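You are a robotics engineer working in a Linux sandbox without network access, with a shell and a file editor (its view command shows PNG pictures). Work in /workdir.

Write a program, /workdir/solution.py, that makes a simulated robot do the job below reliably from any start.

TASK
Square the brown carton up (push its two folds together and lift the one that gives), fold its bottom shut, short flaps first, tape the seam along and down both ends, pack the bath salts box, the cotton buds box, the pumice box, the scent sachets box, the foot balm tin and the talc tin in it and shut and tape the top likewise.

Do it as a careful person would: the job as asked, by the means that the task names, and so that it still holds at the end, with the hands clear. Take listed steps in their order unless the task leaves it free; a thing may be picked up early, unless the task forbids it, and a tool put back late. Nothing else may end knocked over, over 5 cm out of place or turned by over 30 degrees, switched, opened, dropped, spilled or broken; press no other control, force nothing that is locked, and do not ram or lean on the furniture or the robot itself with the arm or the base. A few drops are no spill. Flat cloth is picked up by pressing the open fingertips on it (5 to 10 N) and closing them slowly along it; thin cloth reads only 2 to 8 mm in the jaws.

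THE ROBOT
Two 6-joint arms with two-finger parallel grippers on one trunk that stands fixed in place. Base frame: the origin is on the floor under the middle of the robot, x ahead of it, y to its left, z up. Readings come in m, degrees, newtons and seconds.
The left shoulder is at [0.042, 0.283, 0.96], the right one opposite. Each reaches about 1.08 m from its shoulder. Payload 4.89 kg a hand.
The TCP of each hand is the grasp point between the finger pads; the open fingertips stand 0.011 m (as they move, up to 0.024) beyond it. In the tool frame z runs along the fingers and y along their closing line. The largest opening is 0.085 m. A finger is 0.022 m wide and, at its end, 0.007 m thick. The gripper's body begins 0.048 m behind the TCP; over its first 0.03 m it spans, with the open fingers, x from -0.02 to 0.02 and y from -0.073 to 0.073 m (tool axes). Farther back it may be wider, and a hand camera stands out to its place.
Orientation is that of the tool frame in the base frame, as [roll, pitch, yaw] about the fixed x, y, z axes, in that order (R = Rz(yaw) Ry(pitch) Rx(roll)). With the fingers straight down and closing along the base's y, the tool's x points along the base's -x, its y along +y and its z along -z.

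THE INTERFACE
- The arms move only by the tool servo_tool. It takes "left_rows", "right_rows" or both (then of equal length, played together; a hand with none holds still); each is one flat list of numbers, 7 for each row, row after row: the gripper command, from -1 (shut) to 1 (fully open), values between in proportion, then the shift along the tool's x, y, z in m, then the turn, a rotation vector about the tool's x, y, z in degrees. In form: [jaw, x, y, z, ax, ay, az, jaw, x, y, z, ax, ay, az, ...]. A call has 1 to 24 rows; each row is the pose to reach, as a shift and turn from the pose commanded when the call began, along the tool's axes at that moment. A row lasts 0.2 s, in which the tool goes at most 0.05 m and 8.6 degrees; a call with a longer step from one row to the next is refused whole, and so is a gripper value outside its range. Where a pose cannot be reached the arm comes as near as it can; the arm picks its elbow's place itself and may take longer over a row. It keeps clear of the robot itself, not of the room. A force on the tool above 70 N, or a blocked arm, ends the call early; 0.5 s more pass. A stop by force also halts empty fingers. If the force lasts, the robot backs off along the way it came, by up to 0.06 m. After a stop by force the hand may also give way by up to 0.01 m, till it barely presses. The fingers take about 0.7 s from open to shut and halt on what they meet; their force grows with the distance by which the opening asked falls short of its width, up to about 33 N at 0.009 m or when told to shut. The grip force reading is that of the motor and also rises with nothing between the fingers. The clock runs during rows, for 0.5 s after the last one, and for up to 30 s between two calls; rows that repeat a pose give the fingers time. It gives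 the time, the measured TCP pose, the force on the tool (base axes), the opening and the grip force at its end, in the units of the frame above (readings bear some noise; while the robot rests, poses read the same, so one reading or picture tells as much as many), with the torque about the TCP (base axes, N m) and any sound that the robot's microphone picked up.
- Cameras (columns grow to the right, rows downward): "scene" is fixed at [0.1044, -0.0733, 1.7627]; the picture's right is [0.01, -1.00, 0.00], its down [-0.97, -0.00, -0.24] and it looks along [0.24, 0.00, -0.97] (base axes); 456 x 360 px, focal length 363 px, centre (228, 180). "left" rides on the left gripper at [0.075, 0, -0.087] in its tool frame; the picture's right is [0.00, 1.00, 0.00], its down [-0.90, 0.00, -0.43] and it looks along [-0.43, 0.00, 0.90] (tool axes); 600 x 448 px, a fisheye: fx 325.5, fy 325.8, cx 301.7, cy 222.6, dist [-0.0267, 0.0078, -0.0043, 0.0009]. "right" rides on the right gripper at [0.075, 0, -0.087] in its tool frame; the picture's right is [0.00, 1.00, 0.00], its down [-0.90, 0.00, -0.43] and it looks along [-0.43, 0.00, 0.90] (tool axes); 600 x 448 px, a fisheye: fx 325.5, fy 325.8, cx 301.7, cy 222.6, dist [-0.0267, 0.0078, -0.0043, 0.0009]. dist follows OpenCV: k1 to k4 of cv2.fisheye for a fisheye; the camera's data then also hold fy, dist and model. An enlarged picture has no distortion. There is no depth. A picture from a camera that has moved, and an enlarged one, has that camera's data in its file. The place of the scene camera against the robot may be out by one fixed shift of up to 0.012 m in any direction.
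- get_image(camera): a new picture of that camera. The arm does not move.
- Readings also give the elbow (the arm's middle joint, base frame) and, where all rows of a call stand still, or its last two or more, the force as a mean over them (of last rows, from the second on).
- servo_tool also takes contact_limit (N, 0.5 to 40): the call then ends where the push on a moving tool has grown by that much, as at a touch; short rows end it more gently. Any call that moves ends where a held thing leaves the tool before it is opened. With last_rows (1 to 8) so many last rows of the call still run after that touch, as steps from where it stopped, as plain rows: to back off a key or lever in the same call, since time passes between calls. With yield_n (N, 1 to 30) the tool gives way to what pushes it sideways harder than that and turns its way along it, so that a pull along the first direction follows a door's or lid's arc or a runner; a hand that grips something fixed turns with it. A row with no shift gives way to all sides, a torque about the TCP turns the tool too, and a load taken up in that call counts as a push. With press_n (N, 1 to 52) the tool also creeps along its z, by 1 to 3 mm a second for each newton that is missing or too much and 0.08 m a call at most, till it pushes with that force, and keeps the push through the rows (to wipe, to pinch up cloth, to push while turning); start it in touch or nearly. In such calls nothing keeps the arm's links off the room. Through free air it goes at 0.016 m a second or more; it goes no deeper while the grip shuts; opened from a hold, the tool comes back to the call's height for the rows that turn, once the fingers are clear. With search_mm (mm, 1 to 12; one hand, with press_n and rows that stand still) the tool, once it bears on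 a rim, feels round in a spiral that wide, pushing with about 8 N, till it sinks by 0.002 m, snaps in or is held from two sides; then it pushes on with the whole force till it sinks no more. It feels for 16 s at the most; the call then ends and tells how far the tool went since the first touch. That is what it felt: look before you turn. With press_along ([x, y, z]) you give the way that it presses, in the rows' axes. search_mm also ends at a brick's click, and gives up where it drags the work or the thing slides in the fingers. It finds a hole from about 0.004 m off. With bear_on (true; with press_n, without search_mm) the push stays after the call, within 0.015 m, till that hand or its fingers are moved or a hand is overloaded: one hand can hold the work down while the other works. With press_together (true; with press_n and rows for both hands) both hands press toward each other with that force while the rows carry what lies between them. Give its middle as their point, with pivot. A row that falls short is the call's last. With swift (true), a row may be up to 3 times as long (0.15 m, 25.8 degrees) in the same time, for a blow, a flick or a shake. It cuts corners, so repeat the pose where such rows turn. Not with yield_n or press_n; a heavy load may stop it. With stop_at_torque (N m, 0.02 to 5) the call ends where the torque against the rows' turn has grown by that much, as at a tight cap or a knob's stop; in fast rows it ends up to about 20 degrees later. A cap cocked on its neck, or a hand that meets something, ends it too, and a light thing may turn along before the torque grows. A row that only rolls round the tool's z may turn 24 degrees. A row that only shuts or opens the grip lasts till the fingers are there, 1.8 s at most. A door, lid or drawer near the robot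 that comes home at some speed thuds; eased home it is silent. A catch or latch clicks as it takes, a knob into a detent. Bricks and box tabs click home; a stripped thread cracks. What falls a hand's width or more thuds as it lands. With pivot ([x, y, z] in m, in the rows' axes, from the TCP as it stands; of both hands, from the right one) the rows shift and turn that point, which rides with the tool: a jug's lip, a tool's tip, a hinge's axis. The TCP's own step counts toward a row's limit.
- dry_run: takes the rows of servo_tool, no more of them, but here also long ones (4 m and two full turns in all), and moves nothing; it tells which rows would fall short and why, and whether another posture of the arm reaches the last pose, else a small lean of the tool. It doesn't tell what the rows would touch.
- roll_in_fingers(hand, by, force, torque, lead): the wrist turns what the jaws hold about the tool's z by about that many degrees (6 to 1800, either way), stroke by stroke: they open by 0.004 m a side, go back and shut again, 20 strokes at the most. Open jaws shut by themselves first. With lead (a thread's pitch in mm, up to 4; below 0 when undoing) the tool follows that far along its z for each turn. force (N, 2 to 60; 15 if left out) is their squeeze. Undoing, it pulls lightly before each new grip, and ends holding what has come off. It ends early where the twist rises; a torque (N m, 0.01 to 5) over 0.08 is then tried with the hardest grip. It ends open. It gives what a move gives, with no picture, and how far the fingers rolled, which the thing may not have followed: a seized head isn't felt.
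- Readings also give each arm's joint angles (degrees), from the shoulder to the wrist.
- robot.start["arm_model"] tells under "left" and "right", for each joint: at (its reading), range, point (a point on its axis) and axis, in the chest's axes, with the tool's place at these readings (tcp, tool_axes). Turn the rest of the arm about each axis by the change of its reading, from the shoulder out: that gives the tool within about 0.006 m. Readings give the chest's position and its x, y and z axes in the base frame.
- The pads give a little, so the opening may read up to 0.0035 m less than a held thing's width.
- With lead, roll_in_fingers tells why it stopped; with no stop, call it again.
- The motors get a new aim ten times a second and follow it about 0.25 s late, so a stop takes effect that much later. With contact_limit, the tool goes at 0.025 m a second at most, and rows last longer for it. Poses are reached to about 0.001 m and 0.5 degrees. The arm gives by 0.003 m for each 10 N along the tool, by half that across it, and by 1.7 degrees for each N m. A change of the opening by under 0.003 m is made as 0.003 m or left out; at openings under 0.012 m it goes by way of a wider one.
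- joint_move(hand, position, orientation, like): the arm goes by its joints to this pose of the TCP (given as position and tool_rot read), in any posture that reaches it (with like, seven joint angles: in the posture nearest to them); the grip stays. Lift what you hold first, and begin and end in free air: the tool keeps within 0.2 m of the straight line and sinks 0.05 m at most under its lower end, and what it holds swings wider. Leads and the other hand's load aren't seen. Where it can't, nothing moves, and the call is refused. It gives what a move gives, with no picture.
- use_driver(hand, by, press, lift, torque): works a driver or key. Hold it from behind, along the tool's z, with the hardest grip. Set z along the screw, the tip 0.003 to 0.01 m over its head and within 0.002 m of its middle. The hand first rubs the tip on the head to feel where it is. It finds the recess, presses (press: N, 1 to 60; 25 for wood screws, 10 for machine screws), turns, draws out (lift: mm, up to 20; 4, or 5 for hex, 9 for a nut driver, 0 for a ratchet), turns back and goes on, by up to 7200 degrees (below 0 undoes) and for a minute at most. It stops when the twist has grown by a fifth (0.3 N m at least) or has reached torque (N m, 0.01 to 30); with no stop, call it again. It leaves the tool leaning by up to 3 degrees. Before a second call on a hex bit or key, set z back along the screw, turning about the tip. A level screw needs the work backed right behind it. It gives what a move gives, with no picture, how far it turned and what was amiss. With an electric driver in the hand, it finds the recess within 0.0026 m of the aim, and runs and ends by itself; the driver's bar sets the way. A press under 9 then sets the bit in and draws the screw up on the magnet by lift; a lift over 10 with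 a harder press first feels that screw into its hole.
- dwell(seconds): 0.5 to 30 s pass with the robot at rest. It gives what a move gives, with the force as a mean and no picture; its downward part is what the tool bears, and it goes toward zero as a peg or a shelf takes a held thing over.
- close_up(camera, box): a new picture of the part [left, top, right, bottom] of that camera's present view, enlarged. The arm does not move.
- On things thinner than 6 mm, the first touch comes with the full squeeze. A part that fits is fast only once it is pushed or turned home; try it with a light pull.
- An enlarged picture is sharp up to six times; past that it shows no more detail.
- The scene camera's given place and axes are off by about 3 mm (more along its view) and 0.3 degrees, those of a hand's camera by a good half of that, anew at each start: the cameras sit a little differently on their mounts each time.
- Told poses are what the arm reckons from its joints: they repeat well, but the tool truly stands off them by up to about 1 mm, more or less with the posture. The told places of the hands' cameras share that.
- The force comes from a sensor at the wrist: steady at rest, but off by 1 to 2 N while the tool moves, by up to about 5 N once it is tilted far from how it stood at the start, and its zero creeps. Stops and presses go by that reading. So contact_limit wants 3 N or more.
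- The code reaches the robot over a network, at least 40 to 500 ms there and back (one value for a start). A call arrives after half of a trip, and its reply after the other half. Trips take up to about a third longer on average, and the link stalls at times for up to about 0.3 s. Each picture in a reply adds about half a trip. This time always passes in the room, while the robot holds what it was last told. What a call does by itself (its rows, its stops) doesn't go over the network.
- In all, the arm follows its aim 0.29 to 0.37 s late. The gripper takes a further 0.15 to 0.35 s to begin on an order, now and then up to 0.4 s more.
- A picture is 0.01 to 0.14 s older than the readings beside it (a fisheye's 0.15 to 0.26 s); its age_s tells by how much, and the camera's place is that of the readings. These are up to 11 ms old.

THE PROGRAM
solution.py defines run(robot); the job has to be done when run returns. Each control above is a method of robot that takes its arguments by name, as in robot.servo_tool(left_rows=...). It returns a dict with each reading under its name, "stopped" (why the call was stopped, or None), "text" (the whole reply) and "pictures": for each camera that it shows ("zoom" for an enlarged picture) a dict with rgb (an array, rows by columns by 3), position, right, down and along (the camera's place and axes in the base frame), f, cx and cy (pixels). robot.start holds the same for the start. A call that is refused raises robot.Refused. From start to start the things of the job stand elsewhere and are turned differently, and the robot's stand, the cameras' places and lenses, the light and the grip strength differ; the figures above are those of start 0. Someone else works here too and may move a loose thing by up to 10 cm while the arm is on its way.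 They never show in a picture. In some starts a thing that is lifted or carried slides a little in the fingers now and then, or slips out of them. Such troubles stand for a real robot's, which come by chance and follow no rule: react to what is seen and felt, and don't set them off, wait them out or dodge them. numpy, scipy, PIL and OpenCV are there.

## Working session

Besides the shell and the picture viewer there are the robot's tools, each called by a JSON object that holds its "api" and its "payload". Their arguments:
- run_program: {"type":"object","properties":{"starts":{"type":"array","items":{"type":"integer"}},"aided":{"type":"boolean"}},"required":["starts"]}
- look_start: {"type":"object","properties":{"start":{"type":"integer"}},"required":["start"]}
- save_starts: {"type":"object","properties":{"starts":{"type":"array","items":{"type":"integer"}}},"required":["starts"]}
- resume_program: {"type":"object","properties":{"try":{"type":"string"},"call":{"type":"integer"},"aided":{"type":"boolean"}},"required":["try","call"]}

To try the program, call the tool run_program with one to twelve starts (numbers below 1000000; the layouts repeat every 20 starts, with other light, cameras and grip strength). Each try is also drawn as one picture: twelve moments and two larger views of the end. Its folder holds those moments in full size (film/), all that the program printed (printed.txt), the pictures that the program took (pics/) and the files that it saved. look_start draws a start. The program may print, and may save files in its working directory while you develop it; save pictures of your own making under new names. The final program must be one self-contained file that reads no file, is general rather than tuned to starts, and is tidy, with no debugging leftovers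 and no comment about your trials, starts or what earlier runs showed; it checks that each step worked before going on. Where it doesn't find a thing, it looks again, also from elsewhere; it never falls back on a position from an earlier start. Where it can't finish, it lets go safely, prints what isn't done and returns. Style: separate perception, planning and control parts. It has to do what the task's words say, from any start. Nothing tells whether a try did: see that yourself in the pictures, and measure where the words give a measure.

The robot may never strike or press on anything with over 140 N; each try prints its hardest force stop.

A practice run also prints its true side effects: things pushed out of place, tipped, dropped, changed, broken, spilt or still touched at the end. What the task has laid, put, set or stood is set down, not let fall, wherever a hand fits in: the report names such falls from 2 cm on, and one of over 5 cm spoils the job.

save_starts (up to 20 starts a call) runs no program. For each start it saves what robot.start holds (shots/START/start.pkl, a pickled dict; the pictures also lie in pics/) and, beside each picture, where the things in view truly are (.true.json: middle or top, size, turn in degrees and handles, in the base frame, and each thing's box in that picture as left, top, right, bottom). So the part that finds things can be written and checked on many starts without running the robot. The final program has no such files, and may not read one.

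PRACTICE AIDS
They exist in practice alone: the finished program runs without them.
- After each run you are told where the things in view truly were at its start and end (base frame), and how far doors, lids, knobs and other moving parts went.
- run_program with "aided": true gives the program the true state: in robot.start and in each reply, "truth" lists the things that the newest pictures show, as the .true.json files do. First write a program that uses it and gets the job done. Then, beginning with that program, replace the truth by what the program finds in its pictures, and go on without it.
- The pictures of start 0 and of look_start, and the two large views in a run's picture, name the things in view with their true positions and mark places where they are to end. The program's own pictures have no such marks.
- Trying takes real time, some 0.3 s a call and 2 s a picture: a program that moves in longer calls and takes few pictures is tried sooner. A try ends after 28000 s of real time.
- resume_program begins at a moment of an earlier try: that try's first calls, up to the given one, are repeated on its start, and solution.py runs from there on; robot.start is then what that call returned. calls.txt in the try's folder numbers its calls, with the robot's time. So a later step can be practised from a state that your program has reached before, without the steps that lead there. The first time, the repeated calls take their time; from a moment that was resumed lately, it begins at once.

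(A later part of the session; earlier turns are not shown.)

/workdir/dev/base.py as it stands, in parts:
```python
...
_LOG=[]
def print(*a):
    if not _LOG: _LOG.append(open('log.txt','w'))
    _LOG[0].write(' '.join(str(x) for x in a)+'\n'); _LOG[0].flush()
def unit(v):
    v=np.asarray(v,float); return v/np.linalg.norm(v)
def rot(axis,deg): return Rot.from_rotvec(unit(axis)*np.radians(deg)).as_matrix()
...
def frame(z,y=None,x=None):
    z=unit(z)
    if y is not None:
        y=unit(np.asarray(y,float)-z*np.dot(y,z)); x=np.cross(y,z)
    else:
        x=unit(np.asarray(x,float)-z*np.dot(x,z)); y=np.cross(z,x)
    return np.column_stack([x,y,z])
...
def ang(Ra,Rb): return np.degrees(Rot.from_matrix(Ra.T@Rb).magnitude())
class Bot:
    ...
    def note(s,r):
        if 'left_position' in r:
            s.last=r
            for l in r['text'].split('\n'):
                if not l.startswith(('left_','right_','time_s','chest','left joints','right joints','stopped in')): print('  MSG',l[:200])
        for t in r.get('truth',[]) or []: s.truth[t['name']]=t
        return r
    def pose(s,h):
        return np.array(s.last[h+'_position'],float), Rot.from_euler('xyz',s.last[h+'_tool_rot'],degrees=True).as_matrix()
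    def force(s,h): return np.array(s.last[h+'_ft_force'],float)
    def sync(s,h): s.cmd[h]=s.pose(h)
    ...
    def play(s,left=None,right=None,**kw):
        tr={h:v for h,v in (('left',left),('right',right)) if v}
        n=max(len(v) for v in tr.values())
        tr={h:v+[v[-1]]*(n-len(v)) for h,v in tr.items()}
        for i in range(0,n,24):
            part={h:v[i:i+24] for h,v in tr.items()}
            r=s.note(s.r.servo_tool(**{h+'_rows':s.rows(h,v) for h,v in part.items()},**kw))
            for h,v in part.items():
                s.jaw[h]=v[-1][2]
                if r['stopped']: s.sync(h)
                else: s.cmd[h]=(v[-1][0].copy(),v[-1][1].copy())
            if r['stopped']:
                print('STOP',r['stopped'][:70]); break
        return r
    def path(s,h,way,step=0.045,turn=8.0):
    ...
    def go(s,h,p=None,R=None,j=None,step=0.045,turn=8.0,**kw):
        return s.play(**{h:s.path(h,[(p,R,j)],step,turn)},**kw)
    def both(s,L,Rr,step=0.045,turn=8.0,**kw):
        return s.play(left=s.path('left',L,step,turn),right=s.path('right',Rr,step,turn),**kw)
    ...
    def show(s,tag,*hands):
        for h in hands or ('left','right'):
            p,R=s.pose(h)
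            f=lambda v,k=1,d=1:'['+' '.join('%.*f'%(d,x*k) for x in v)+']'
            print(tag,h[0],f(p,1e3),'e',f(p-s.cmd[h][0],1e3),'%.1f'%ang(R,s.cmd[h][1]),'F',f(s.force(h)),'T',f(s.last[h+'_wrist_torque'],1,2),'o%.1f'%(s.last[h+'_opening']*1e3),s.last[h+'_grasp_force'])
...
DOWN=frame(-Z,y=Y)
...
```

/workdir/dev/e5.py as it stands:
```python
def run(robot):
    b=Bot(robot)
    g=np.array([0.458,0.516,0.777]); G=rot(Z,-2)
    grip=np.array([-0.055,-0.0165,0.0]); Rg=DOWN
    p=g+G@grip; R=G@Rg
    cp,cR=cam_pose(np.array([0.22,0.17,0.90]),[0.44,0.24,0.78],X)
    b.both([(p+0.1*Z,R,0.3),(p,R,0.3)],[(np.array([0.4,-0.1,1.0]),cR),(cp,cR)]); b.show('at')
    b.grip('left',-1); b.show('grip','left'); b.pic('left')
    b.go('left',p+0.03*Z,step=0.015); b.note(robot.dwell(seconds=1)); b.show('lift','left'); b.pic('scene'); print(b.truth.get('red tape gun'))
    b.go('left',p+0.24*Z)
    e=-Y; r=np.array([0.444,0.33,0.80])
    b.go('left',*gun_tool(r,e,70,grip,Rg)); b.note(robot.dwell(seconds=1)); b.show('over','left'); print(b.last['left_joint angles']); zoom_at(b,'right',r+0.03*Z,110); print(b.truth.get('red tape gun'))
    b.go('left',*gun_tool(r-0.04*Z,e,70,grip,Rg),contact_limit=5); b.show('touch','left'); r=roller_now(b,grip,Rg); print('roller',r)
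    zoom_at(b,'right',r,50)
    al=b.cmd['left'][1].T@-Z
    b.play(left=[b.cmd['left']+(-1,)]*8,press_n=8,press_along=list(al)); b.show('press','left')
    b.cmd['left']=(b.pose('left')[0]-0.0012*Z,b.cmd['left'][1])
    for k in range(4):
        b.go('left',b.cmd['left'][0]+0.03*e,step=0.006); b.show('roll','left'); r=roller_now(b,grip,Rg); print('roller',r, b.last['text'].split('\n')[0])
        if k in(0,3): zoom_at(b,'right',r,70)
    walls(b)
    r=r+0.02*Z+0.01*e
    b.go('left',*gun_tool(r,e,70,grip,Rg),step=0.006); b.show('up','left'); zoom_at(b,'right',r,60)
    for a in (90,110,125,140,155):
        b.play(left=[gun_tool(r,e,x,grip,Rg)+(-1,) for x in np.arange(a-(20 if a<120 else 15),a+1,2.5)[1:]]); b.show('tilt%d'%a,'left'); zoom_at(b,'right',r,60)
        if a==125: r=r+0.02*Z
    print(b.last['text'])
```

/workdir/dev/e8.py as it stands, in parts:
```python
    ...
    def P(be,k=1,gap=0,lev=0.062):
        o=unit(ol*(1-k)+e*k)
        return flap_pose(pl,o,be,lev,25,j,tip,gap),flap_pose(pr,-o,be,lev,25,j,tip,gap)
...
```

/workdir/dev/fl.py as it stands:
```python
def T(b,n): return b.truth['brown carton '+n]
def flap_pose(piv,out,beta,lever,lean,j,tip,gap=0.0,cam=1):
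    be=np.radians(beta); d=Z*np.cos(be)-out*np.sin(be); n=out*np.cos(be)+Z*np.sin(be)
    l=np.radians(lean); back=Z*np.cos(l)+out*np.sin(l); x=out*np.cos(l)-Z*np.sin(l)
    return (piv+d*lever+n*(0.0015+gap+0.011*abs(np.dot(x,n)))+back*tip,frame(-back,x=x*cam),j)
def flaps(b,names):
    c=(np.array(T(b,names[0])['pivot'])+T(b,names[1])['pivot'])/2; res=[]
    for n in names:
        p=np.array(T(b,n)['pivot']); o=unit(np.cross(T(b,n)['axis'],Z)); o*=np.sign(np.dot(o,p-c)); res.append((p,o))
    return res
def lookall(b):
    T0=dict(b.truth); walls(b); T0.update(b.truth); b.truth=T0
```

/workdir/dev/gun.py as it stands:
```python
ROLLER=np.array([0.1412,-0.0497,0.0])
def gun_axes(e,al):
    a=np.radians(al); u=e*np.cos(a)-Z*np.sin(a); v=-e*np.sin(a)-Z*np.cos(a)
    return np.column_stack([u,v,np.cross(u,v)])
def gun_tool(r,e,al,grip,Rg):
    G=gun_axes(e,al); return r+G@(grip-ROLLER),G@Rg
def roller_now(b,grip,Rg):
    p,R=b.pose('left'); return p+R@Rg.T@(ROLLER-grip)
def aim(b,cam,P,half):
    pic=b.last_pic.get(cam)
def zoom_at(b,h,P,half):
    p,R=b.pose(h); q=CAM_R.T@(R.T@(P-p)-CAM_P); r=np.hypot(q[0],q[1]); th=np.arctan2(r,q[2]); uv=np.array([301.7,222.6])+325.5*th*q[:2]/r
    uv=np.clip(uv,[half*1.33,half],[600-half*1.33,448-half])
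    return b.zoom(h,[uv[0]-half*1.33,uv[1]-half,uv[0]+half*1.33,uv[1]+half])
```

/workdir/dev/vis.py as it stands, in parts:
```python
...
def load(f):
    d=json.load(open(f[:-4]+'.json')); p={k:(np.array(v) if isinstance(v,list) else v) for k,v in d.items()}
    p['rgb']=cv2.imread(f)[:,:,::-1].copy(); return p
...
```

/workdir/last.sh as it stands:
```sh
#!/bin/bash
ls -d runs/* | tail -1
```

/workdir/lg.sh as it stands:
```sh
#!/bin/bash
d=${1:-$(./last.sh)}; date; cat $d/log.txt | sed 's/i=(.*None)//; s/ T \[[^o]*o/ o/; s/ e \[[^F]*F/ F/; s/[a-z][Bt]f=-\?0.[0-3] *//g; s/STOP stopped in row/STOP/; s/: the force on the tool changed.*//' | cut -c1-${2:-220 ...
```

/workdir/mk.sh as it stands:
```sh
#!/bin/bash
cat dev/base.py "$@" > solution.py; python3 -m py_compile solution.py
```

```bash
cd /workdir; cat > dev/kin.py <<'EOF'
SIDE={'left':1.0,'right':-1.0}
Q_LOW=np.array([-170,-95,2,-66,-170,-175.]); Q_HIGH=np.array([170,112,164,273,170,175.])
UPPER,FORE,OFFSET,WRIST,HAND=0.425,0.3922,0.1337,0.100,0.242
def shoulder(h): return np.array([0.06,0.42*SIDE[h],0.96])
def fk(h,q):
    s=SIDE[h]; q1,q2,q4,q5,q6,q7=np.radians(q); psi=-s*q1
    r=np.array([np.cos(psi),np.sin(psi),0]); n=np.array([-r[1],r[0],0]); d=lambda a:r*np.sin(a)+Z*np.cos(a)
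    S=shoulder(h); E=S+UPPER*d(q2); W1=E+FORE*d(q2+q4); W2=W1-s*OFFSET*n; a=d(q2+q4-q5+np.pi/2); W3=W2+WRIST*a
    z=-s*n*np.cos(q6)+np.cross(n,a)*np.sin(q6); x=-a*np.cos(q7)+s*np.cross(z,a)*np.sin(q7)
    return W3+HAND*z,np.column_stack([x,np.cross(z,x),z]),dict(S=S-s*0.138*n,E0=E-s*0.138*n,E=E,W1=W1,W2=W2,W3=W3)
def ik(h,p,R,flip=1):
    s=SIDE[h]; z=R[:,2]; w=p-HAND*z-shoulder(h); rho=np.hypot(w[0],w[1])
    if rho<OFFSET+1e-3: return None
    psi=np.arctan2(w[1],w[0])+s*np.arcsin(OFFSET/rho)
    r=np.array([np.cos(psi),np.sin(psi),0]); n=np.array([-r[1],r[0],0])
    q6=flip*np.arccos(np.clip(-s*n@z,-1,1)); a=np.cross(z,n); a=flip*a/(np.linalg.norm(a)+1e-12)
    v=w-WRIST*a; vr,vz=v@r,v[2]; c=(vr*vr+vz*vz-UPPER**2-FORE**2)/(2*UPPER*FORE)
    if abs(c)>1: return None
    q4=np.arccos(c); q2=np.arctan2(vr,vz)-np.arctan2(FORE*np.sin(q4),UPPER+FORE*c)
    q5=q2+q4+np.pi/2-np.arctan2(a@r,a[2]); q7=np.arctan2(s*np.cross(z,a)@R[:,0],-a@R[:,0])
    q=np.degrees([-s*psi,q2,q4,q5,q6,q7]); q[3]=(q[3]+76.5)%360-76.5
    return q
def joints(b,h): return np.delete(np.array(b.last[h+'_joint angles'],float),2)
EOF
cat > tmp/a.py <<'EOF'
import pickle
exec(open('dev/base.py').read().replace("def print","def print_")); exec(open('dev/kin.py').read())
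for k in (0,5,7):
    s=pickle.load(open(f'shots/{k}/start.pkl','rb'))
    for h in ('left','right'):
        q=np.delete(s[h+'_joint angles'],2); p,R,P=fk(h,q); Rm=Rot.from_euler('xyz',s[h+'_tool_rot'],degrees=True).as_matrix()
        print(h,(p-s[h+'_position'])*1e3,round(ang(R,Rm),2),ik(h,np.array(s[h+'_position']),Rm)-q,P['E0']-s[h+'_elbow'], ik(h,p,R,-1))
        qq=ik(h,p,R,-1); print(fk(h,qq)[0]-p, ang(fk(h,qq)[1],R))
EOF
python3 tmp/a.py; grep -h '^\[' runs/0*/log.txt | head
```

```text
left [0.7691 0.4332 0.2216] 0.04 [ 0.0472 -0.0468  0.0898  0.001  -0.003   0.0473] [-0.0173 -0.1297  0.0002] [   7.6      52.6146   36.265   268.8795  -90.3    -172.    ]
[-0.  0.  0.] 8.53412607445846e-15
right [ 0.1555 -0.4995 -0.3975] 0.01 [ 0.0492 -0.0341 -0.0164 -0.0393 -0.0006  0.0492] [0.0152 0.13   0.0002] [ -6.5     38.4426  56.5704 275.013  -90.1    173.5   ]
[-0.  0.  0.] 8.079336537942818e-15
left [0.002  0.3898 0.3667] 0.0 [0.0392 0.0115 0.0414 0.0529 0.     0.0392] [ 0.0305 -0.1276  0.0001] [-13.4     37.8633  53.329  271.1923 -90.     166.6   ]
[-0. -0. -0.] 1.4528904249413225e-14
right [ 0.1628 -0.2411 -0.0055] 0.0 [ 0.0291 -0.0026  0.0022 -0.0004  0.      0.0291] [-0.0382  0.1251 -0.0002] [  16.8      36.8219   55.709   272.5309  -90.     -163.2   ]
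[-0. -0. -0.] 9.470898674743795e-15
left [-0.0494  0.6463 -0.0123] 0.0 [ 0.0623  0.0216 -0.0295 -0.0078  0.      0.0623] [ 0.0065 -0.1307  0.0002] [ -2.8     46.3466  35.1915 261.5381 -90.     177.2   ]
[-0. -0.  0.] 2.1950772276557342e-14
right [ 0.1931  0.4679 -0.083 ] 0.0 [-0.0384 -0.048   0.0582  0.0102  0.     -0.0384] [-0.0172  0.1298 -0.0004] [   7.7      59.1294   23.3327  262.4621  -90.     -172.3   ]
[-0. -0.  0.] 1.0604657462231755e-14
[-13.0, 41.1, 0.0, 80.8, 31.8, 103.2, -19.9]
```

```bash
cd /workdir; cat > tmp/lib.py <<'EOF'
exec(open('dev/base.py').read().replace("def print","def print_"))
for f in ('kin','fl','gun'): exec(open(f'dev/{f}.py').read())
np.set_printoptions(precision=1,suppress=True,linewidth=160)
EOF
cat > tmp/a.py <<'EOF'
exec(open('tmp/lib.py').read())
c=np.array([0.399,0.259,0.925]); e=rot(Z,-82)@X; w=np.cross(Z,e)
for h in ('left','right'):
  for sg in (1,-1):
    for cam in (1,-1):
      print(h,sg,cam,[ik(h,*flap_pose(c+sg*w*0.072,sg*w,be,0.062,25,0.4,0.0187,cam=cam)[:2]) for be in (0,90)])
grip=np.array([-0.055,-0.0165,0.0])
for s,z,al in [(-0.122,-0.05,60),(-0.122,0,60),(-0.11,0.015,70),(0.11,0.015,90),(0.122,0,110),(0.122,-0.05,120),(0.122,-0.05,150)]:
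    p,R=gun_tool(c+s*e+z*Z,e,al,grip,DOWN); print(s,z,al,p*1e3,ik('left',p,R),fk('left',ik('left',p,R))[2]['W3']*1e3)
EOF
python3 tmp/a.py
```

```text
left 1 1 [array([   0. ,    8.8,   98.2,   82.2,   86.6, -172.7]), array([   1.3,    2.6,  113.9,   91.8,   86.1, -171.5])]
left 1 -1 [array([ 0. ,  8.8, 98.2, 82.2, 86.6,  7.3]), array([  1.3,   2.6, 113.9,  91.8,  86.1,   8.5])]
left -1 1 [array([ 17.9, -40. , 144.9, 127.7, 100.6,  23.7]), array([ 10.7, -22.6, 147.7, 148.9,  97.8,  17.1])]
left -1 -1 [array([  17.9,  -40. ,  144.9,  127.7,  100.6, -156.3]), array([  10.7,  -22.6,  147.7,  148.9,   97.8, -162.9])]
right 1 1 [None, array([  47.4,   52.3,   40.4,   72.9,   74.4, -143.3])]
right 1 -1 [None, array([47.4, 52.3, 40.4, 72.9, 74.4, 36.7])]
right -1 1 [array([ 65.7,  26.8,  84.1, 124.9, 110.9,  55.1]), array([ 60.6,  33.8,  82.3, 132. , 109.6,  49.8])]
right -1 -1 [array([  65.7,   26.8,   84.1,  124.9,  110.9, -124.9]), array([  60.6,   33.8,   82.3,  132. ,  109.6, -130.2])]
-0.122 -0.05 60 [ 364.4  505.4 1028.3] [-26.2  28.9  92.4  31.3 108.2 -30. ] [ 604.   539.1 1028.3]
-0.122 0 60 [ 364.4  505.4 1078.3] [-26.2  25.7  89.1  24.8 108.2 -30. ] [ 604.   539.1 1078.3]
-0.11 0.015 70 [ 370.   465.3 1113. ] [-22.1  23.7  86.6  20.3 104.1 -20. ] [ 609.7  499.  1113. ]
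0.11 0.015 90 [ 409.7  182.9 1136.2] [ 6.7 32.1 70.3 12.3 75.3 -0. ] [ 649.3  216.6 1136.2]
0.122 0 110 [ 421.   102.6 1120.7] [13.7 38.6 61.9 10.5 68.3 20. ] [ 660.6  136.3 1120.7]
0.122 -0.05 120 [ 425.6   69.5 1061.5] [16.3 43.5 62.3 15.8 65.7 30. ] [ 665.3  103.2 1061.5]
0.122 -0.05 150 [ 437.3  -13.6 1001.9] [22.5 54.4 51.3 15.7 59.5 60. ] [ 677.    20.  1001.9]
```

```bash
cd /workdir; cat > dev/e9.py <<'EOF'
def run(robot):
    b=Bot(robot); j=0.4; tip=0.0187
    c=np.array([0.3995,0.2585,0.925]); e=rot(Z,-82.5)@X; w=np.cross(Z,e)
    def P(be,gap=0,lev=0.062,up=0):
        return flap_pose(c+w*0.0765+up*Z,w,be,lev,35,j,tip,gap,-1),flap_pose(c-w*0.0765+up*Z,-w,be,lev,25,j,tip,gap)
    b.both([(b.cmd['left'][0]+0.06*Z,)],[(b.cmd['right'][0]+0.06*Z,)])
    l,r=P(0,0.02,up=0.07); b.both([l],[r]); 
    l,r=P(0,0.02); b.both([l],[r]); b.note(robot.dwell(seconds=0.5)); f0=[b.force('left'),b.force('right')]; b.show('ready')
    def arc(b0,b1):
        n=max(4,int(abs(b1-b0)/5)+1); s=np.linspace(b0,b1,n)
        r=b.play(left=[P(x)[0] for x in s],right=[P(x)[1] for x in s]); b.note(robot.dwell(seconds=0.5)); print(b1,b.force('left')-f0[0],b.force('right')-f0[1]); lookall(b)
        return not r['stopped'] and np.linalg.norm(b.force('left')-f0[0])<25
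    l,r=P(0); b.both([l],[r],step=0.006)
    for b0,b1 in [(0,20),(20,60),(60,80),(80,88),(88,92)]:
        if not arc(b0,b1): break
    arc(b1,30)
    b.both([(b.cmd['left'][0]+0.1*Z+0.03*w,)],[(b.cmd['right'][0]+0.1*Z-0.03*w,)],step=0.03); lookall(b)
    g=np.array([0.458,0.516,0.777]); G=rot(Z,-2)
    grip=np.array([-0.055,-0.0165,0.0]); Rg=DOWN
    p=g+G@grip; R=G@Rg
    RR=frame(-Z,x=e)
    b.both([(np.array([p[0],p[1],1.08]),R,0.3),(p+0.1*Z,R,0.3),(p,R,0.3)],[(c+0.02*e+0.16*Z,RR,0.2)]); b.show('at')
    b.grip('left',-1); b.show('grip','left')
    b.go('left',p+0.03*Z,step=0.015); b.go('left',p+0.3*Z+0.05*Y)
    b.go('right',c+0.02*e+0.07*Z); f0=b.force('right')
    b.go('right',c+0.02*e+0.035*Z,j=-0.1,step=0.006); print(b.force('right')-f0); lookall(b)
    b.go('right',c+0.02*e+0.028*Z,step=0.003); print(b.force('right')-f0); lookall(b)
    b.go('right',c+0.02*e+0.022*Z,step=0.003); print(b.force('right')-f0); lookall(b); b.show('hold','right')
    b.go('left',*gun_tool(c-0.15*e-0.04*Z,e,60,grip,Rg)); b.show('ready','left'); lookall(b)
EOF
./mk.sh dev/kin.py dev/fl.py dev/gun.py dev/e9.py
```

```text
(no output)
```

{"api": "resume_program", "payload": {"try": "014_start5", "call": 70, "aided": true}}

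```text
start 5: the program crashed; ended at 112 s after 12 calls; force stops 0; side effects: gift carton back bottom is still touched; picture: runs/015_start5/film.png
truly, at the start (base frame, m): brown carton middle [0.444, 0.254, 0.75], turned -90.0 degrees; bath salts box middle [0.525, -0.189, 0.766], turned -170.0 degrees; brown carton inside top [0.4, 0.255, 0.826], turned -90.0 degrees; cotton buds box middle [0.557, -0.069, 0.764], turned -90.0 degrees; pumice box middle [0.43, -0.219, 0.762], turned 6.0 degrees; scent sachets box middle [0.437, -0.064, 0.763], turned 82.0 degrees; foot balm tin middle [0.399, -0.153, 0.763], turned 80.0 degrees; talc tin middle [0.367, -0.079, 0.767], turned -113.0 degrees; red tape gun middle [0.458, 0.516, 0.777], turned -2.0 degrees; brown carton left top flap middle [0.53, 0.289, 0.756], turned to 0.0 degrees (shut 90.0, open 0.0); brown carton front top flap middle [0.533, 0.254, 0.75], turned to 0.0 degrees (shut 90.0, open 0.0); brown carton right top flap middle [0.528, 0.069, 0.752], turned to -0.0 degrees (shut 90.0, open 0.0); carton leaflet middle [0.771, 0.047, 0.873], turned -97.0 degrees; brown carton left wall middle [0.445, 0.29, 0.756], turned to 2.0 degrees (shut 90.0, open 0.0); brown carton right wall middle [0.443, 0.069, 0.752], turned to 2.0 degrees (shut 90.0, open 0.0); brown carton back top flap middle [0.532, 0.104, 0.759], turned to 0.0 degrees (shut 90.0, open 0.0)
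truly, at the end (base frame, m): brown carton middle [0.249, 0.237, 0.874], turned -73.0 degrees; bath salts box middle [0.525, -0.189, 0.766], turned -170.0 degrees; brown carton inside top [0.322, 0.26, 0.919], turned -73.0 degrees; cotton buds box middle [0.557, -0.069, 0.764], turned -90.0 degrees; pumice box middle [0.43, -0.219, 0.762], turned 6.0 degrees; scent sachets box middle [0.437, -0.063, 0.763], turned 82.0 degrees; foot balm tin middle [0.399, -0.153, 0.763], turned 80.0 degrees; talc tin middle [0.367, -0.079, 0.767], turned -113.0 degrees; brown carton back bottom flap middle [0.394, 0.277, 0.963], turned to 4.0 degrees (shut 90.0, open 0.0); brown carton right bottom flap middle [0.346, 0.187, 0.927], turned to 80.4 degrees (shut 90.0, open 0.0); brown carton back wall middle [0.397, 0.277, 0.874], turned to 92.0 degrees (shut 90.0, open 0.0); brown carton left bottom flap middle [0.3, 0.328, 0.926], turned to 82.6 degrees (shut 90.0, open 0.0); brown carton front bottom flap middle [0.252, 0.238, 0.963], turned to 5.4 degrees (shut 90.0, open 0.0); brown carton right wall middle [0.356, 0.15, 0.874], turned to 87.9 degrees (shut 90.0, open 0.0); brown carton left wall middle [0.29, 0.364, 0.874], turned to 88.0 degrees (shut 90.0, open 0.0); brown carton back top flap middle [0.398, 0.278, 0.786], turned to -0.5 degrees (shut 90.0, open 0.0)
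truly, parts that move: brown carton left top flap turns from 90 (shut) to 0 (open) degrees: 0 at the start, 0 to 0 on the way, 0 at the end; brown carton front top flap turns from 90 (shut) to 0 (open) degrees: 0 at the start, -0.3 to 1.5 on the way, 1 at the end; brown carton right top flap turns from 90 (shut) to 0 (open) degrees: -0 at the start, -0 to -0 on the way, -0 at the end; brown carton left wall turns from 90 (shut) to 0 (open) degrees: 2 at the start, 2 to 89.6 on the way, 88 at the end; brown carton right wall turns from 90 (shut) to 0 (open) degrees: 2 at the start, 2 to 89.6 on the way, 87.9 at the end; brown carton back top flap turns from 90 (shut) to 0 (open) degrees: 0 at the start, -0.5 to 0.9 on the way, -0.5 at the end; brown carton right bottom flap turns from 90 (shut) to 0 (open) degrees: -0 at the start, -0 to 139.4 on the way, 80.4 at the end; brown carton left bottom flap turns from 90 (shut) to 0 (open) degrees: 0.6 at the start, 0.6 to 144.4 on the way, 82.6 at the end
Traceback (most recent call last):
  File "solution.py", line 160, in run
    arc(b1,30)
    ~~~^^^^^^^
  File "solution.py", line 155, in arc
    r=b.play(left=[P(x)[0] for x in s],right=[P(x)[1] for x in s]); b.note(robot.dwell(seconds=0.5)); print(b1,b.force('left')-f0[0],b.force('right')-f0[1]); lookall(b)
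  File "solution.py", line 51, in play
    r=s.note(s.r.servo_tool(**{h+'_rows':s.rows(h,v) for h,v in part.items()},**kw))
             ~~~~~~~~~~~~~~^^^^^^^^^^^^^^^^^^^^^^^^^^^^^^^^^^^^^^^^^^^^^^^^^^^^^^^^
Refused: row 1 steps farther than a row can; nothing moved
```

```bash
cd /workdir; ./lg.sh; cat runs/015_start5/calls.txt | tail -14
```

```text
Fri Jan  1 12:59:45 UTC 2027
  MSG taken
  MSG left hand out of reach, approached as far as the arm can: row 11 (row 11: the arm would meet the other arm; short by 0.006 m and 4.0 degrees)
  MSG right hand out of reach, approached as far as the arm can: row 11 (row 11: the arm would meet the other arm; short by 0.011 m and 6.0 degrees)
ready l [499.3 280.1 1016.2] F [-0.1 2.0 0.0] o59.1 0.0
ready r [302.7 230.6 1014.7] F [1.0 -0.5 11.1] o60.5 2.8
20 [7.1 0.7 7.5] [-6.4 -2.3 -4.7]
    C=([0.323, 0.262, 0.874], -78.0, 90) kBf=15.8 ktf=-0.5 kw=90.4 fBf=19.8  lBf=82.6 lw=89.6 rBf=80.7 rw=89.6
STOP 8 (left hand): the held thing left the tool; the comman
60 [ 0.4 -0.6  0.2] [ -1.4   0.6 -11. ]
    C=([0.249, 0.237, 0.874], -73.0, 90) kBf=4.0 ktf=-0.5 kw=92.0 fBf=5.4 ftf=1.0 lBf=82.6 lw=88.0 rBf=80.4 rw=87.9
68 94.6 s get_image
69 96.5 s servo_tool
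70 96.7 s get_image
71 98.0 s servo_tool
72 101.0 s servo_tool
73 102.2 s servo_tool
74 103.3 s dwell
75 105.0 s servo_tool
76 106.8 s servo_tool
77 107.9 s dwell
78 108.1 s get_image
79 110.3 s servo_tool
80 111.5 s dwell
81 111.6 s get_image
```

View /workdir/runs/015_start5/film.png

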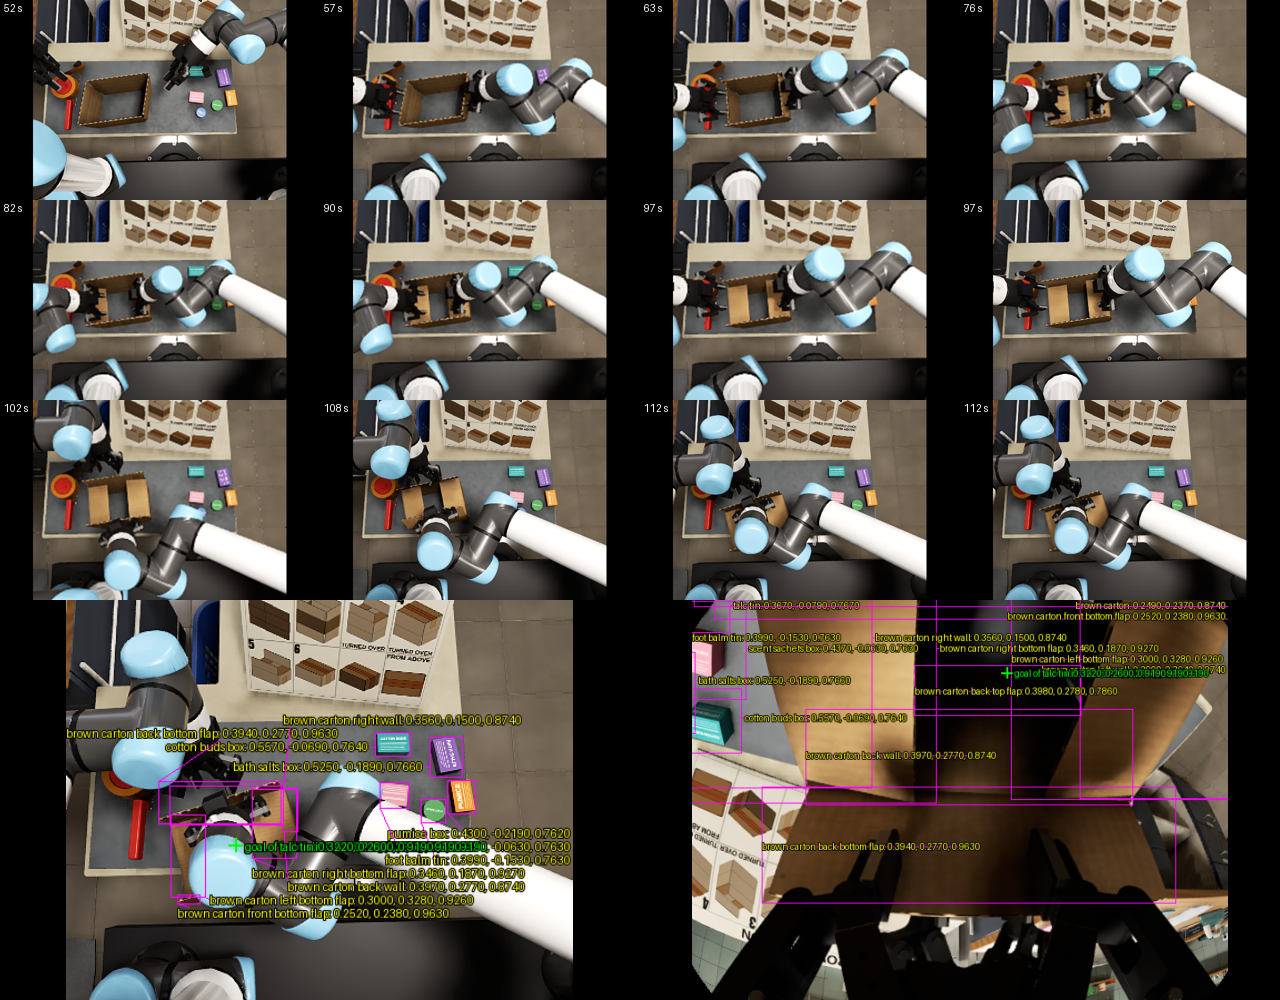

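```bash
cd /workdir; python3 - <<'EOF'
s=open('dev/base.py').read()
s=s.replace("if r['stopped']: s.sync(h)","if r['stopped'] or h+' hand out of reach' in r['text']: s.sync(h)")
open('dev/base.py','w').write(s)
s=open('dev/e9.py').read()
s=s.replace("""    l,r=P(0,0.02,up=0.07); b.both([l],[r]); 
""","""    l,r=P(0,0.03,up=0.07); sw=lambda p,a:(c+rot(Z,a)@(p[0]-c),rot(Z,a)@p[1],p[2])
    b.both([sw(l,a) for a in (90,60,30,0)],[sw(r,a) for a in (90,60,30,0)]); b.show('swung')
""")
open('dev/e9.py','w').write(s)
EOF
./mk.sh dev/kin.py dev/fl.py dev/gun.py dev/e9.py
```

```text
(no output)
```

{"api": "resume_program", "payload": {"try": "014_start5", "call": 70, "aided": true}}

```text
start 5: the program crashed; ended at 101 s after 3 calls; force stops 0; side effects: none; picture: runs/016_start5/film.png
truly, at the start (base frame, m): brown carton middle [0.444, 0.254, 0.75], turned -90.0 degrees; bath salts box middle [0.525, -0.189, 0.766], turned -170.0 degrees; brown carton inside top [0.4, 0.255, 0.826], turned -90.0 degrees; cotton buds box middle [0.557, -0.069, 0.764], turned -90.0 degrees; pumice box middle [0.43, -0.219, 0.762], turned 6.0 degrees; scent sachets box middle [0.437, -0.064, 0.763], turned 82.0 degrees; foot balm tin middle [0.399, -0.153, 0.763], turned 80.0 degrees; talc tin middle [0.367, -0.079, 0.767], turned -113.0 degrees; red tape gun middle [0.458, 0.516, 0.777], turned -2.0 degrees; brown carton left top flap middle [0.53, 0.289, 0.756], turned to 0.0 degrees (shut 90.0, open 0.0); brown carton front top flap middle [0.533, 0.254, 0.75], turned to 0.0 degrees (shut 90.0, open 0.0); brown carton right top flap middle [0.528, 0.069, 0.752], turned to -0.0 degrees (shut 90.0, open 0.0); carton leaflet middle [0.771, 0.047, 0.873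], turned -97.0 degrees; brown carton left wall middle [0.445, 0.29, 0.756], turned to 2.0 degrees (shut 90.0, open 0.0); brown carton right wall middle [0.443, 0.069, 0.752], turned to 2.0 degrees (shut 90.0, open 0.0); brown carton back top flap middle [0.532, 0.104, 0.759], turned to 0.0 degrees (shut 90.0, open 0.0)
truly, at the end (base frame, m): brown carton middle [0.323, 0.25, 0.874], turned -82.0 degrees; bath salts box middle [0.525, -0.189, 0.766], turned -170.0 degrees; brown carton inside top [0.399, 0.261, 0.919], turned -82.0 degrees; cotton buds box middle [0.557, -0.069, 0.764], turned -90.0 degrees; pumice box middle [0.43, -0.219, 0.762], turned 6.0 degrees; scent sachets box middle [0.437, -0.064, 0.763], turned 82.0 degrees; foot balm tin middle [0.399, -0.153, 0.763], turned 80.0 degrees; talc tin middle [0.367, -0.079, 0.767], turned -113.0 degrees; brown carton front bottom flap middle [0.323, 0.25, 0.963], turned to 0.0 degrees (shut 90.0, open 0.0); brown carton right bottom flap middle [0.41, 0.185, 0.928], turned to 79.7 degrees (shut 90.0, open 0.0); brown carton left bottom flap middle [0.388, 0.332, 0.926], turned to 82.6 degrees (shut 90.0, open 0.0); brown carton back bottom flap middle [0.476, 0.267, 0.963], turned to 0.0 degrees (shut 90.0, open 0.0); brown carton right wall middle [0.414, 0.148, 0.874], turned to 88.1 degrees (shut 90.0, open 0.0); brown carton left wall middle [0.384, 0.369, 0.874], turned to 88.1 degrees (shut 90.0, open 0.0); brown carton back wall middle [0.476, 0.267, 0.874], turned to 91.9 degrees (shut 90.0, open 0.0); brown carton right top flap middle [0.414, 0.148, 0.79], turned to -0.0 degrees (shut 90.0, open 0.0)
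truly, parts that move: brown carton left top flap turns from 90 (shut) to 0 (open) degrees: 0 at the start, 0 to 0 on the way, 0 at the end; brown carton front top flap turns from 90 (shut) to 0 (open) degrees: 0 at the start, 0 to 0.7 on the way, 0.7 at the end; brown carton right top flap turns from 90 (shut) to 0 (open) degrees: -0 at the start, -0 to -0 on the way, -0 at the end; brown carton left wall turns from 90 (shut) to 0 (open) degrees: 2 at the start, 2 to 88.1 on the way, 88.1 at the end; brown carton right wall turns from 90 (shut) to 0 (open) degrees: 2 at the start, 2 to 88.1 on the way, 88.1 at the end; brown carton back top flap turns from 90 (shut) to 0 (open) degrees: 0 at the start, 0 to 0 on the way, 0 at the end; brown carton right bottom flap turns from 90 (shut) to 0 (open) degrees: 79.7 at the start, 79.7 to 79.7 on the way, 79.7 at the end; brown carton left bottom flap turns from 90 (shut) to 0 (open) degrees: 82.6 at the start, 82.6 to 82.6 on the way, 82.6 at the end
Traceback (most recent call last):
  File "solution.py", line 152, in run
    b.both([sw(l,a) for a in (90,60,30,0)],[sw(r,a) for a in (90,60,30,0)]); b.show('swung')
    ~~~~~~^^^^^^^^^^^^^^^^^^^^^^^^^^^^^^^^^^^^^^^^^^^^^^^^^^^^^^^^^^^^^^^^^
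  File "solution.py", line 73, in both
    return s.play(left=s.path('left',L,step,turn),right=s.path('right',Rr,step,turn),**kw)
           ~~~~~~^^^^^^^^^^^^^^^^^^^^^^^^^^^^^^^^^^^^^^^^^^^^^^^^^^^^^^^^^^^^^^^^^^^^^^^^^
  File "solution.py", line 51, in play
    r=s.note(s.r.servo_tool(**{h+'_rows':s.rows(h,v) for h,v in part.items()},**kw))
             ~~~~~~~~~~~~~~^^^^^^^^^^^^^^^^^^^^^^^^^^^^^^^^^^^^^^^^^^^^^^^^^^^^^^^^
Refused: row 1 steps farther than a row can; nothing moved
```

```bash
cd /workdir; ./lg.sh
```

```text
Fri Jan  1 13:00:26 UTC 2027
  MSG taken
  MSG left hand out of reach, approached as far as the arm can: row 8 (row 8: joint 6 at its end (1 is at the shoulder); short by 0.003 m and 7.0 degrees)
```

```bash
cd /workdir; cat >> dev/kin.py <<'EOF'
def jpath(b,h,way,step=0.045,turn=8.0):
    q0=ik(h,*b.cmd[h]); j=b.jaw[h]; out=[]
    for w in way:
        j=w[2] if len(w)>2 else j; q1=ik(h,w[0],w[1]); n=1
        while True:
            P=[fk(h,q0+(q1-q0)*k/n)[:2] for k in range(n+1)]
            if all(np.linalg.norm(a[0]-c[0])<step and ang(a[1],c[1])<turn for a,c in zip(P[:-1],P[1:])): break
            n+=1
        out+=[(p,R,j) for p,R in P[1:]]; q0=q1
    return out
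EOF
python3 - <<'EOF'
s=open('dev/base.py').read()
s=s.replace("""            if r['stopped']:
                print('STOP',r['stopped'][:70]); break""","""            if r['stopped'] or 'hand out of reach' in r['text']:
                print('STOP',(r['stopped'] or 'short')[:70]); break""")
open('dev/base.py','w').write(s)
s=open('dev/e9.py').read()
s=s.replace("""    b.both([sw(l,a) for a in (90,60,30,0)],[sw(r,a) for a in (90,60,30,0)]); b.show('swung')
""","""    b.play(right=jpath(b,'right',[sw(r,45),r])); b.play(left=jpath(b,'left',[(l[0]+0.12*Y+0.05*X,l[1]),l])); b.show('swung')
""")
s=s.replace("""    b.both([(np.array([p[0],p[1],1.08]),R,0.3),(p+0.1*Z,R,0.3),(p,R,0.3)],[(c+0.02*e+0.16*Z,RR,0.2)]); b.show('at')""",
"""    b.play(left=jpath(b,'left',[(np.array([p[0],p[1],1.08]),R,0.3)]))
    b.play(left=b.path('left',[(p+0.1*Z,R,0.3),(p,R,0.3)]),right=jpath(b,'right',[(c+0.02*e+0.16*Z,RR,0.2)])); b.show('at')""")
s=s.replace("""    b.go('left',*gun_tool(c-0.15*e-0.04*Z,e,60,grip,Rg));""","""    b.play(left=jpath(b,'left',[gun_tool(c-0.2*e+0.0*Z,e,60,grip,Rg),gun_tool(c-0.15*e-0.04*Z,e,60,grip,Rg)]));""")
open('dev/e9.py','w').write(s)
EOF
./mk.sh dev/kin.py dev/fl.py dev/gun.py dev/e9.py
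cat > tmp/a.py <<'EOF'
exec(open('tmp/lib.py').read())
c=np.array([0.399,0.259,0.925]); e=rot(Z,-82)@X; w=np.cross(Z,e)
print(ik('right',c+0.02*e+0.16*Z,frame(-Z,x=e)),ik('right',c+0.02*e+0.02*Z,frame(-Z,x=e)))
r=flap_pose(c-w*0.0765+0.07*Z,-w,0,0.062,25,0.4,0.0187,0.03);sw=lambda p,a:(c+rot(Z,a)@(p[0]-c),rot(Z,a)@p[1],p[2])
print(ik('right',*sw(r,45)[:2]),ik('right',*r[:2]))
EOF
python3 tmp/a.py
```

```text
[ 52.2  34.1  53.6  87.8  90.  -45.8] [ 52.2  36.8  69.9 106.8  90.  -45.8]
[ 53.5   7.9 101.4 134.3  90.2   0.4] [ 68.3  22.5  79.6 115.1 111.5  57.9]
```

{"api": "resume_program", "payload": {"try": "014_start5", "call": 70, "aided": true}}

```text
start 5: the program crashed; ended at 108 s after 7 calls; force stops 0; side effects: gift carton front bottom is still touched; picture: runs/017_start5/film.png
truly, at the start (base frame, m): brown carton middle [0.444, 0.254, 0.75], turned -90.0 degrees; bath salts box middle [0.525, -0.189, 0.766], turned -170.0 degrees; brown carton inside top [0.4, 0.255, 0.826], turned -90.0 degrees; cotton buds box middle [0.557, -0.069, 0.764], turned -90.0 degrees; pumice box middle [0.43, -0.219, 0.762], turned 6.0 degrees; scent sachets box middle [0.437, -0.064, 0.763], turned 82.0 degrees; foot balm tin middle [0.399, -0.153, 0.763], turned 80.0 degrees; talc tin middle [0.367, -0.079, 0.767], turned -113.0 degrees; red tape gun middle [0.458, 0.516, 0.777], turned -2.0 degrees; brown carton left top flap middle [0.53, 0.289, 0.756], turned to 0.0 degrees (shut 90.0, open 0.0); brown carton front top flap middle [0.533, 0.254, 0.75], turned to 0.0 degrees (shut 90.0, open 0.0); brown carton right top flap middle [0.528, 0.069, 0.752], turned to -0.0 degrees (shut 90.0, open 0.0); carton leaflet middle [0.771, 0.047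, 0.873], turned -97.0 degrees; brown carton left wall middle [0.445, 0.29, 0.756], turned to 2.0 degrees (shut 90.0, open 0.0); brown carton right wall middle [0.443, 0.069, 0.752], turned to 2.0 degrees (shut 90.0, open 0.0); brown carton back top flap middle [0.532, 0.104, 0.759], turned to 0.0 degrees (shut 90.0, open 0.0)
truly, at the end (base frame, m): brown carton middle [0.324, 0.251, 0.875], turned -82.0 degrees; bath salts box middle [0.525, -0.189, 0.766], turned -170.0 degrees; brown carton inside top [0.4, 0.261, 0.919], turned -82.0 degrees; cotton buds box middle [0.557, -0.069, 0.764], turned -90.0 degrees; pumice box middle [0.43, -0.219, 0.762], turned 6.0 degrees; scent sachets box middle [0.437, -0.064, 0.763], turned 82.0 degrees; foot balm tin middle [0.399, -0.153, 0.763], turned 80.0 degrees; talc tin middle [0.367, -0.079, 0.767], turned -113.0 degrees; brown carton front bottom flap middle [0.324, 0.251, 0.963], turned to 0.0 degrees (shut 90.0, open 0.0); brown carton back bottom flap middle [0.477, 0.266, 0.963], turned to 0.0 degrees (shut 90.0, open 0.0); brown carton right bottom flap middle [0.411, 0.185, 0.928], turned to 79.7 degrees (shut 90.0, open 0.0); brown carton left bottom flap middle [0.389, 0.332, 0.926], turned to 82.6 degrees (shut 90.0, open 0.0); brown carton back wall middle [0.477, 0.266, 0.874], turned to 92.0 degrees (shut 90.0, open 0.0); brown carton right wall middle [0.415, 0.148, 0.875], turned to 88.0 degrees (shut 90.0, open 0.0); brown carton left wall middle [0.386, 0.37, 0.875], turned to 88.0 degrees (shut 90.0, open 0.0); brown carton front top flap middle [0.324, 0.251, 0.786], turned to 0.7 degrees (shut 90.0, open 0.0)
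truly, parts that move: brown carton left top flap turns from 90 (shut) to 0 (open) degrees: 0 at the start, 0 to 0 on the way, 0 at the end; brown carton front top flap turns from 90 (shut) to 0 (open) degrees: 0 at the start, 0 to 0.7 on the way, 0.7 at the end; brown carton right top flap turns from 90 (shut) to 0 (open) degrees: -0 at the start, -0 to -0 on the way, -0 at the end; brown carton left wall turns from 90 (shut) to 0 (open) degrees: 2 at the start, 2 to 88.1 on the way, 88 at the end; brown carton right wall turns from 90 (shut) to 0 (open) degrees: 2 at the start, 2 to 88.1 on the way, 88 at the end; brown carton back top flap turns from 90 (shut) to 0 (open) degrees: 0 at the start, 0 to 0.5 on the way, 0.5 at the end; brown carton right bottom flap turns from 90 (shut) to 0 (open) degrees: 79.7 at the start, 79.7 to 79.7 on the way, 79.7 at the end; brown carton left bottom flap turns from 90 (shut) to 0 (open) degrees: 82.6 at the start, 82.6 to 82.6 on the way, 82.6 at the end
Traceback (most recent call last):
  File "solution.py", line 170, in run
    if not arc(b0,b1): break
           ~~~^^^^^^^
  File "solution.py", line 166, in arc
    r=b.play(left=[P(x)[0] for x in s],right=[P(x)[1] for x in s]); b.note(robot.dwell(seconds=0.5)); print(b1,b.force('left')-f0[0],b.force('right')-f0[1]); lookall(b)
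  File "solution.py", line 51, in play
    r=s.note(s.r.servo_tool(**{h+'_rows':s.rows(h,v) for h,v in part.items()},**kw))
             ~~~~~~~~~~~~~~^^^^^^^^^^^^^^^^^^^^^^^^^^^^^^^^^^^^^^^^^^^^^^^^^^^^^^^^
Refused: row 1 steps farther than a row can; nothing moved
```

```bash
cd /workdir; ./lg.sh
```

```text
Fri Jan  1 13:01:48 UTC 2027
  MSG taken
  MSG left hand out of reach, approached as far as the arm can: row 4 (row 4: the arm would meet the other arm; short by 0.009 m and 6.0 degrees)
STOP short
swung l [426.2 374.3 1121.6] F [-0.4 0.9 -0.2] o59.1 0.1
swung r [274.8 242.3 1074.3] F [0.5 0.6 0.8] o59.1 0.0
  MSG left hand out of reach, approached as far as the arm can: row 8 (row 8: the arm would meet the other arm; short by 0.007 m and 3.0 degrees)
STOP short
ready l [487.2 305.4 1039.6] F [-0.2 2.0 -0.5] o59.1 0.1
ready r [284.7 243.3 1004.6] F [0.2 0.6 0.8] o59.1 0.1
  MSG left hand out of reach, approached as far as the arm can: row 4 (row 4: the arm would meet the other arm; short by 0.004 m and 2.0 degrees)
STOP short
```

```bash
cd /workdir; cat >> dev/kin.py <<'EOF'
def capsules(h,q,opening=0.06):
    s=SIDE[h]; p,R,P=fk(h,q); n=unit(P['E0']-P['E']); u=unit(P['E']-shoulder(h)); f=unit(P['W1']-P['E']); a=unit(P['W3']-P['W2']); z=R[:,2]
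    S=P['S']; E=P['E']+0.007*n; W1=P['W1']+0.007*n; T=lambda *v:p+R@np.array(v,float); y=opening/2+0.008
    return [('sh',S-0.1*n,S+0.02*n,0.06),('upper',S,S+0.4*u,0.05),('elbow',E+0.02*n,E+0.14*n,0.055),('fore',E+0.01*f,E+0.39*f,0.038),
      ('w1',W1-0.02*n,W1+0.12*n,0.04),('w2',P['W2']-0.01*a,P['W2']+0.11*a,0.04),('w3',P['W3']-0.02*z,P['W3']+0.06*z,0.04),('base',T(0,0,-0.18),T(0,0,-0.1),0.04),
      ('knuckle',T(0,-0.053,-0.065),T(0,0.053,-0.065),0.022),('cam',T(0.06,0,-0.11),T(0.075,0,-0.1),0.025),('f1',T(0,y,0.01),T(0,y+0.01,-0.05),0.011),('f2',T(0,-y,0.01),T(0,-y-0.01,-0.05),0.011)]
def capdist(A,B):
    t=np.linspace(0,1,21)[:,None]; best=[]
    for na,a0,a1,ra in A:
        for nb,b0,b1,rb in B:
            best.append((np.linalg.norm((a0+(a1-a0)*t)[:,None]-(b0+(b1-b0)*t)[None],axis=-1).min()-ra-rb,na,nb))
    return min(best)
EOF
cat > tmp/a.py <<'EOF'
exec(open('tmp/lib.py').read())
c=np.array([0.3995,0.2585,0.925]); e=rot(Z,-82.5)@X; w=np.cross(Z,e)
l=flap_pose(c+w*0.0765,w,0,0.062,35,0.4,0.0187,0.02,-1); r=flap_pose(c-w*0.0765,-w,0,0.062,25,0.4,0.0187,0.02)
print(capdist(capsules('left',ik('left',*l[:2])),capsules('right',ik('right',*r[:2]))))
for lean in (0,10,25):
  for sg in (1,-1):
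    for be in (0,90):
      l=flap_pose(c+sg*w*0.0765,sg*w,be,0.062,30,0.4,0.0187,0.0,1); r=flap_pose(c-sg*w*0.0765,-sg*w,be,0.062,lean,0.4,0.0187,0.0)
      ql,qr=ik('left',*l[:2]),ik('right',*r[:2])
      if ql is not None and qr is not None: print(lean,sg,be,ql,qr,capdist(capsules('left',ql),capsules('right',qr)))
EOF
python3 tmp/a.py
```

```text
(np.float64(-0.032436651757530945), 'upper', 'w2')
0 1 0 [  -0.1   12.6   94.    76.8   86.3 -173.6] [ 58.5  30.5  71.  101.5  90.   51. ] (np.float64(0.07267835747535042), 'upper', 'cam')
0 1 90 [   1.1    6.5  110.    86.8   85.7 -172.6] [ 54.1  38.   68.  105.9  90.   46.6] (np.float64(-0.01640684472599796), 'w2', 'w2')
0 -1 0 [ 20.8 -41.7 148.  133.2 103.7  25. ] [  48.7   46.6   44.1   90.6   90.  -138.8] (np.float64(0.14365995072163334), 'base', 'w2')
0 -1 90 [ 12.5 -23.2 151.  156.3  99.9  17.5] [  52.5   40.3   63.9  104.3   90.  -135. ] (np.float64(0.00896033063575509), 'base', 'base')
10 1 0 [  -0.1   12.6   94.    76.8   86.3 -173.6] [ 61.5  28.2  76.7 110.8  98.1  53.6] (np.float64(0.04818805999500738), 'upper', 'w3')
10 1 90 [   1.1    6.5  110.    86.8   85.7 -172.6] [ 56.7  35.4  74.4 116.4  97.6  48.8] (np.float64(0.012954350801605452), 'f1', 'f2')
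10 -1 0 [ 20.8 -41.7 148.  133.2 103.7  25. ] [  46.7   53.5   29.9   75.7   83.7 -141.2] (np.float64(0.1602228341768038), 'f1', 'f2')
10 -1 90 [ 12.5 -23.2 151.  156.3  99.9  17.5] [  50.1   44.3   55.5   92.3   83.2 -137.8] (np.float64(0.01295435080158363), 'f2', 'f1')
25 1 0 [  -0.1   12.6   94.    76.8   86.3 -173.6] [ 66.1  26.7  84.2 124.6 111.1  56. ] (np.float64(-0.0037104058599563214), 'upper', 'w3')
25 1 90 [   1.1    6.5  110.    86.8   85.7 -172.6] [ 60.9  33.6  82.6 131.8 109.8  50.6] (np.float64(0.015030164689836534), 'f1', 'f2')
25 -1 90 [ 12.5 -23.2 151.  156.3  99.9  17.5] [  47.1   52.7   39.6   72.6   74.4 -143.1] (np.float64(0.015030164689804767), 'f2', 'f1')
```

```bash
cd /workdir; python3 - <<'EOF'
s=open('dev/e9.py').read()
s=s.replace("return flap_pose(c+w*0.0765+up*Z,w,be,lev,35,j,tip,gap,-1),flap_pose(c-w*0.0765+up*Z,-w,be,lev,25,j,tip,gap)","return flap_pose(c-w*0.0765+up*Z,-w,be,lev,25,j,tip,gap),flap_pose(c+w*0.0765+up*Z,w,be,lev,10,j,tip,gap)")
s=s.replace("""    b.play(right=jpath(b,'right',[sw(r,45),r])); b.play(left=jpath(b,'left',[(l[0]+0.12*Y+0.05*X,l[1]),l])); b.show('swung')
""","""    l,r=P(0,0.015,up=0.04);b.play(right=jpath(b,'right',[sw(r,-45),r]),left=jpath(b,'left',[sw(l,-45),l])); b.show('swung')
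""").replace("l,r=P(0,0.02)","l,r=P(0,0.015)").replace("30)\n    b.both([(b.cmd['left'][0]+0.1*Z+0.03*w,)],[(b.cmd['right'][0]+0.1*Z-0.03*w,)]","30)\n    b.both([(b.cmd['left'][0]+0.1*Z,)],[(b.cmd['right'][0]+0.06*Z,)]")
open('dev/e9.py','w').write(s)
EOF
./mk.sh dev/kin.py dev/fl.py dev/gun.py dev/e9.py
cat > tmp/a.py <<'EOF'
exec(open('tmp/lib.py').read())
c=np.array([0.3995,0.2585,0.925]); e=rot(Z,-82.5)@X; w=np.cross(Z,e);j=.4;tip=.0187
def P(be,gap=0,lev=0.062,up=0): return flap_pose(c-w*0.0765+up*Z,-w,be,lev,25,j,tip,gap),flap_pose(c+w*0.0765+up*Z,w,be,lev,10,j,tip,gap)
sw=lambda p,a:(c+rot(Z,a)@(p[0]-c),rot(Z,a)@p[1],p[2])
l,r=P(0,0.015,up=0.04)
for a in (-90,-45,0):
    ql,qr=ik('left',*sw(l,a)[:2]),ik('right',*sw(r,a)[:2]); print(ql,qr,capdist(capsules('left',ql),capsules('right',qr)))
grip=np.array([-0.055,-0.0165,0.0])
qr=ik('right',c+0.02*e+0.02*Z,frame(-Z,x=e))
for s,z,al in [(-0.15,-0.04,60),(-0.122,0,60),(-0.11,0.015,70),(-0.05,0.015,70)]:
    ql=ik('left',*gun_tool(c+s*e+z*Z,e,al,grip,DOWN)); print(capdist(capsules('left',ql),capsules('right',qr)))
EOF
python3 tmp/a.py
```

```text
[ -34.1  -28.2  125.6   85.6   67.8 -119. ] [ 43.9  19.9  82.8 108.7  82.  -53.2] (np.float64(0.1899908890613771), 'f1', 'f2')
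[-39.9 -61.  138.2  83.   65.6 -76.2] [  41.7   34.6   58.7   91.4   80.2 -100.9] (np.float64(0.1899908890613843), 'f1', 'f2')
[ 20.1 -44.4 140.  118.1 101.3  25.4] [  46.    61.3    8.8   62.3   83.8 -141.9] (np.float64(0.17468625365265364), 'knuckle', 'elbow')
(np.float64(0.10711429993493984), 'upper', 'w3')
(np.float64(0.10964079236714122), 'upper', 'w3')
(np.float64(0.11302534832119929), 'upper', 'w3')
(np.float64(0.07315509378582938), 'knuckle', 'w3')
```

```bash
cd /workdir; python3 - <<'EOF'
s=open('dev/e9.py').read()
s=s.replace("w,be,lev,10,j","w,be,lev,3+be/12,j").replace("[sw(l,-45),l]","[(l[0]+0.05*Z,l[1]),l]")
open('dev/e9.py','w').write(s)
EOF
./mk.sh dev/kin.py dev/fl.py dev/gun.py dev/e9.py
```

```text
(no output)
```

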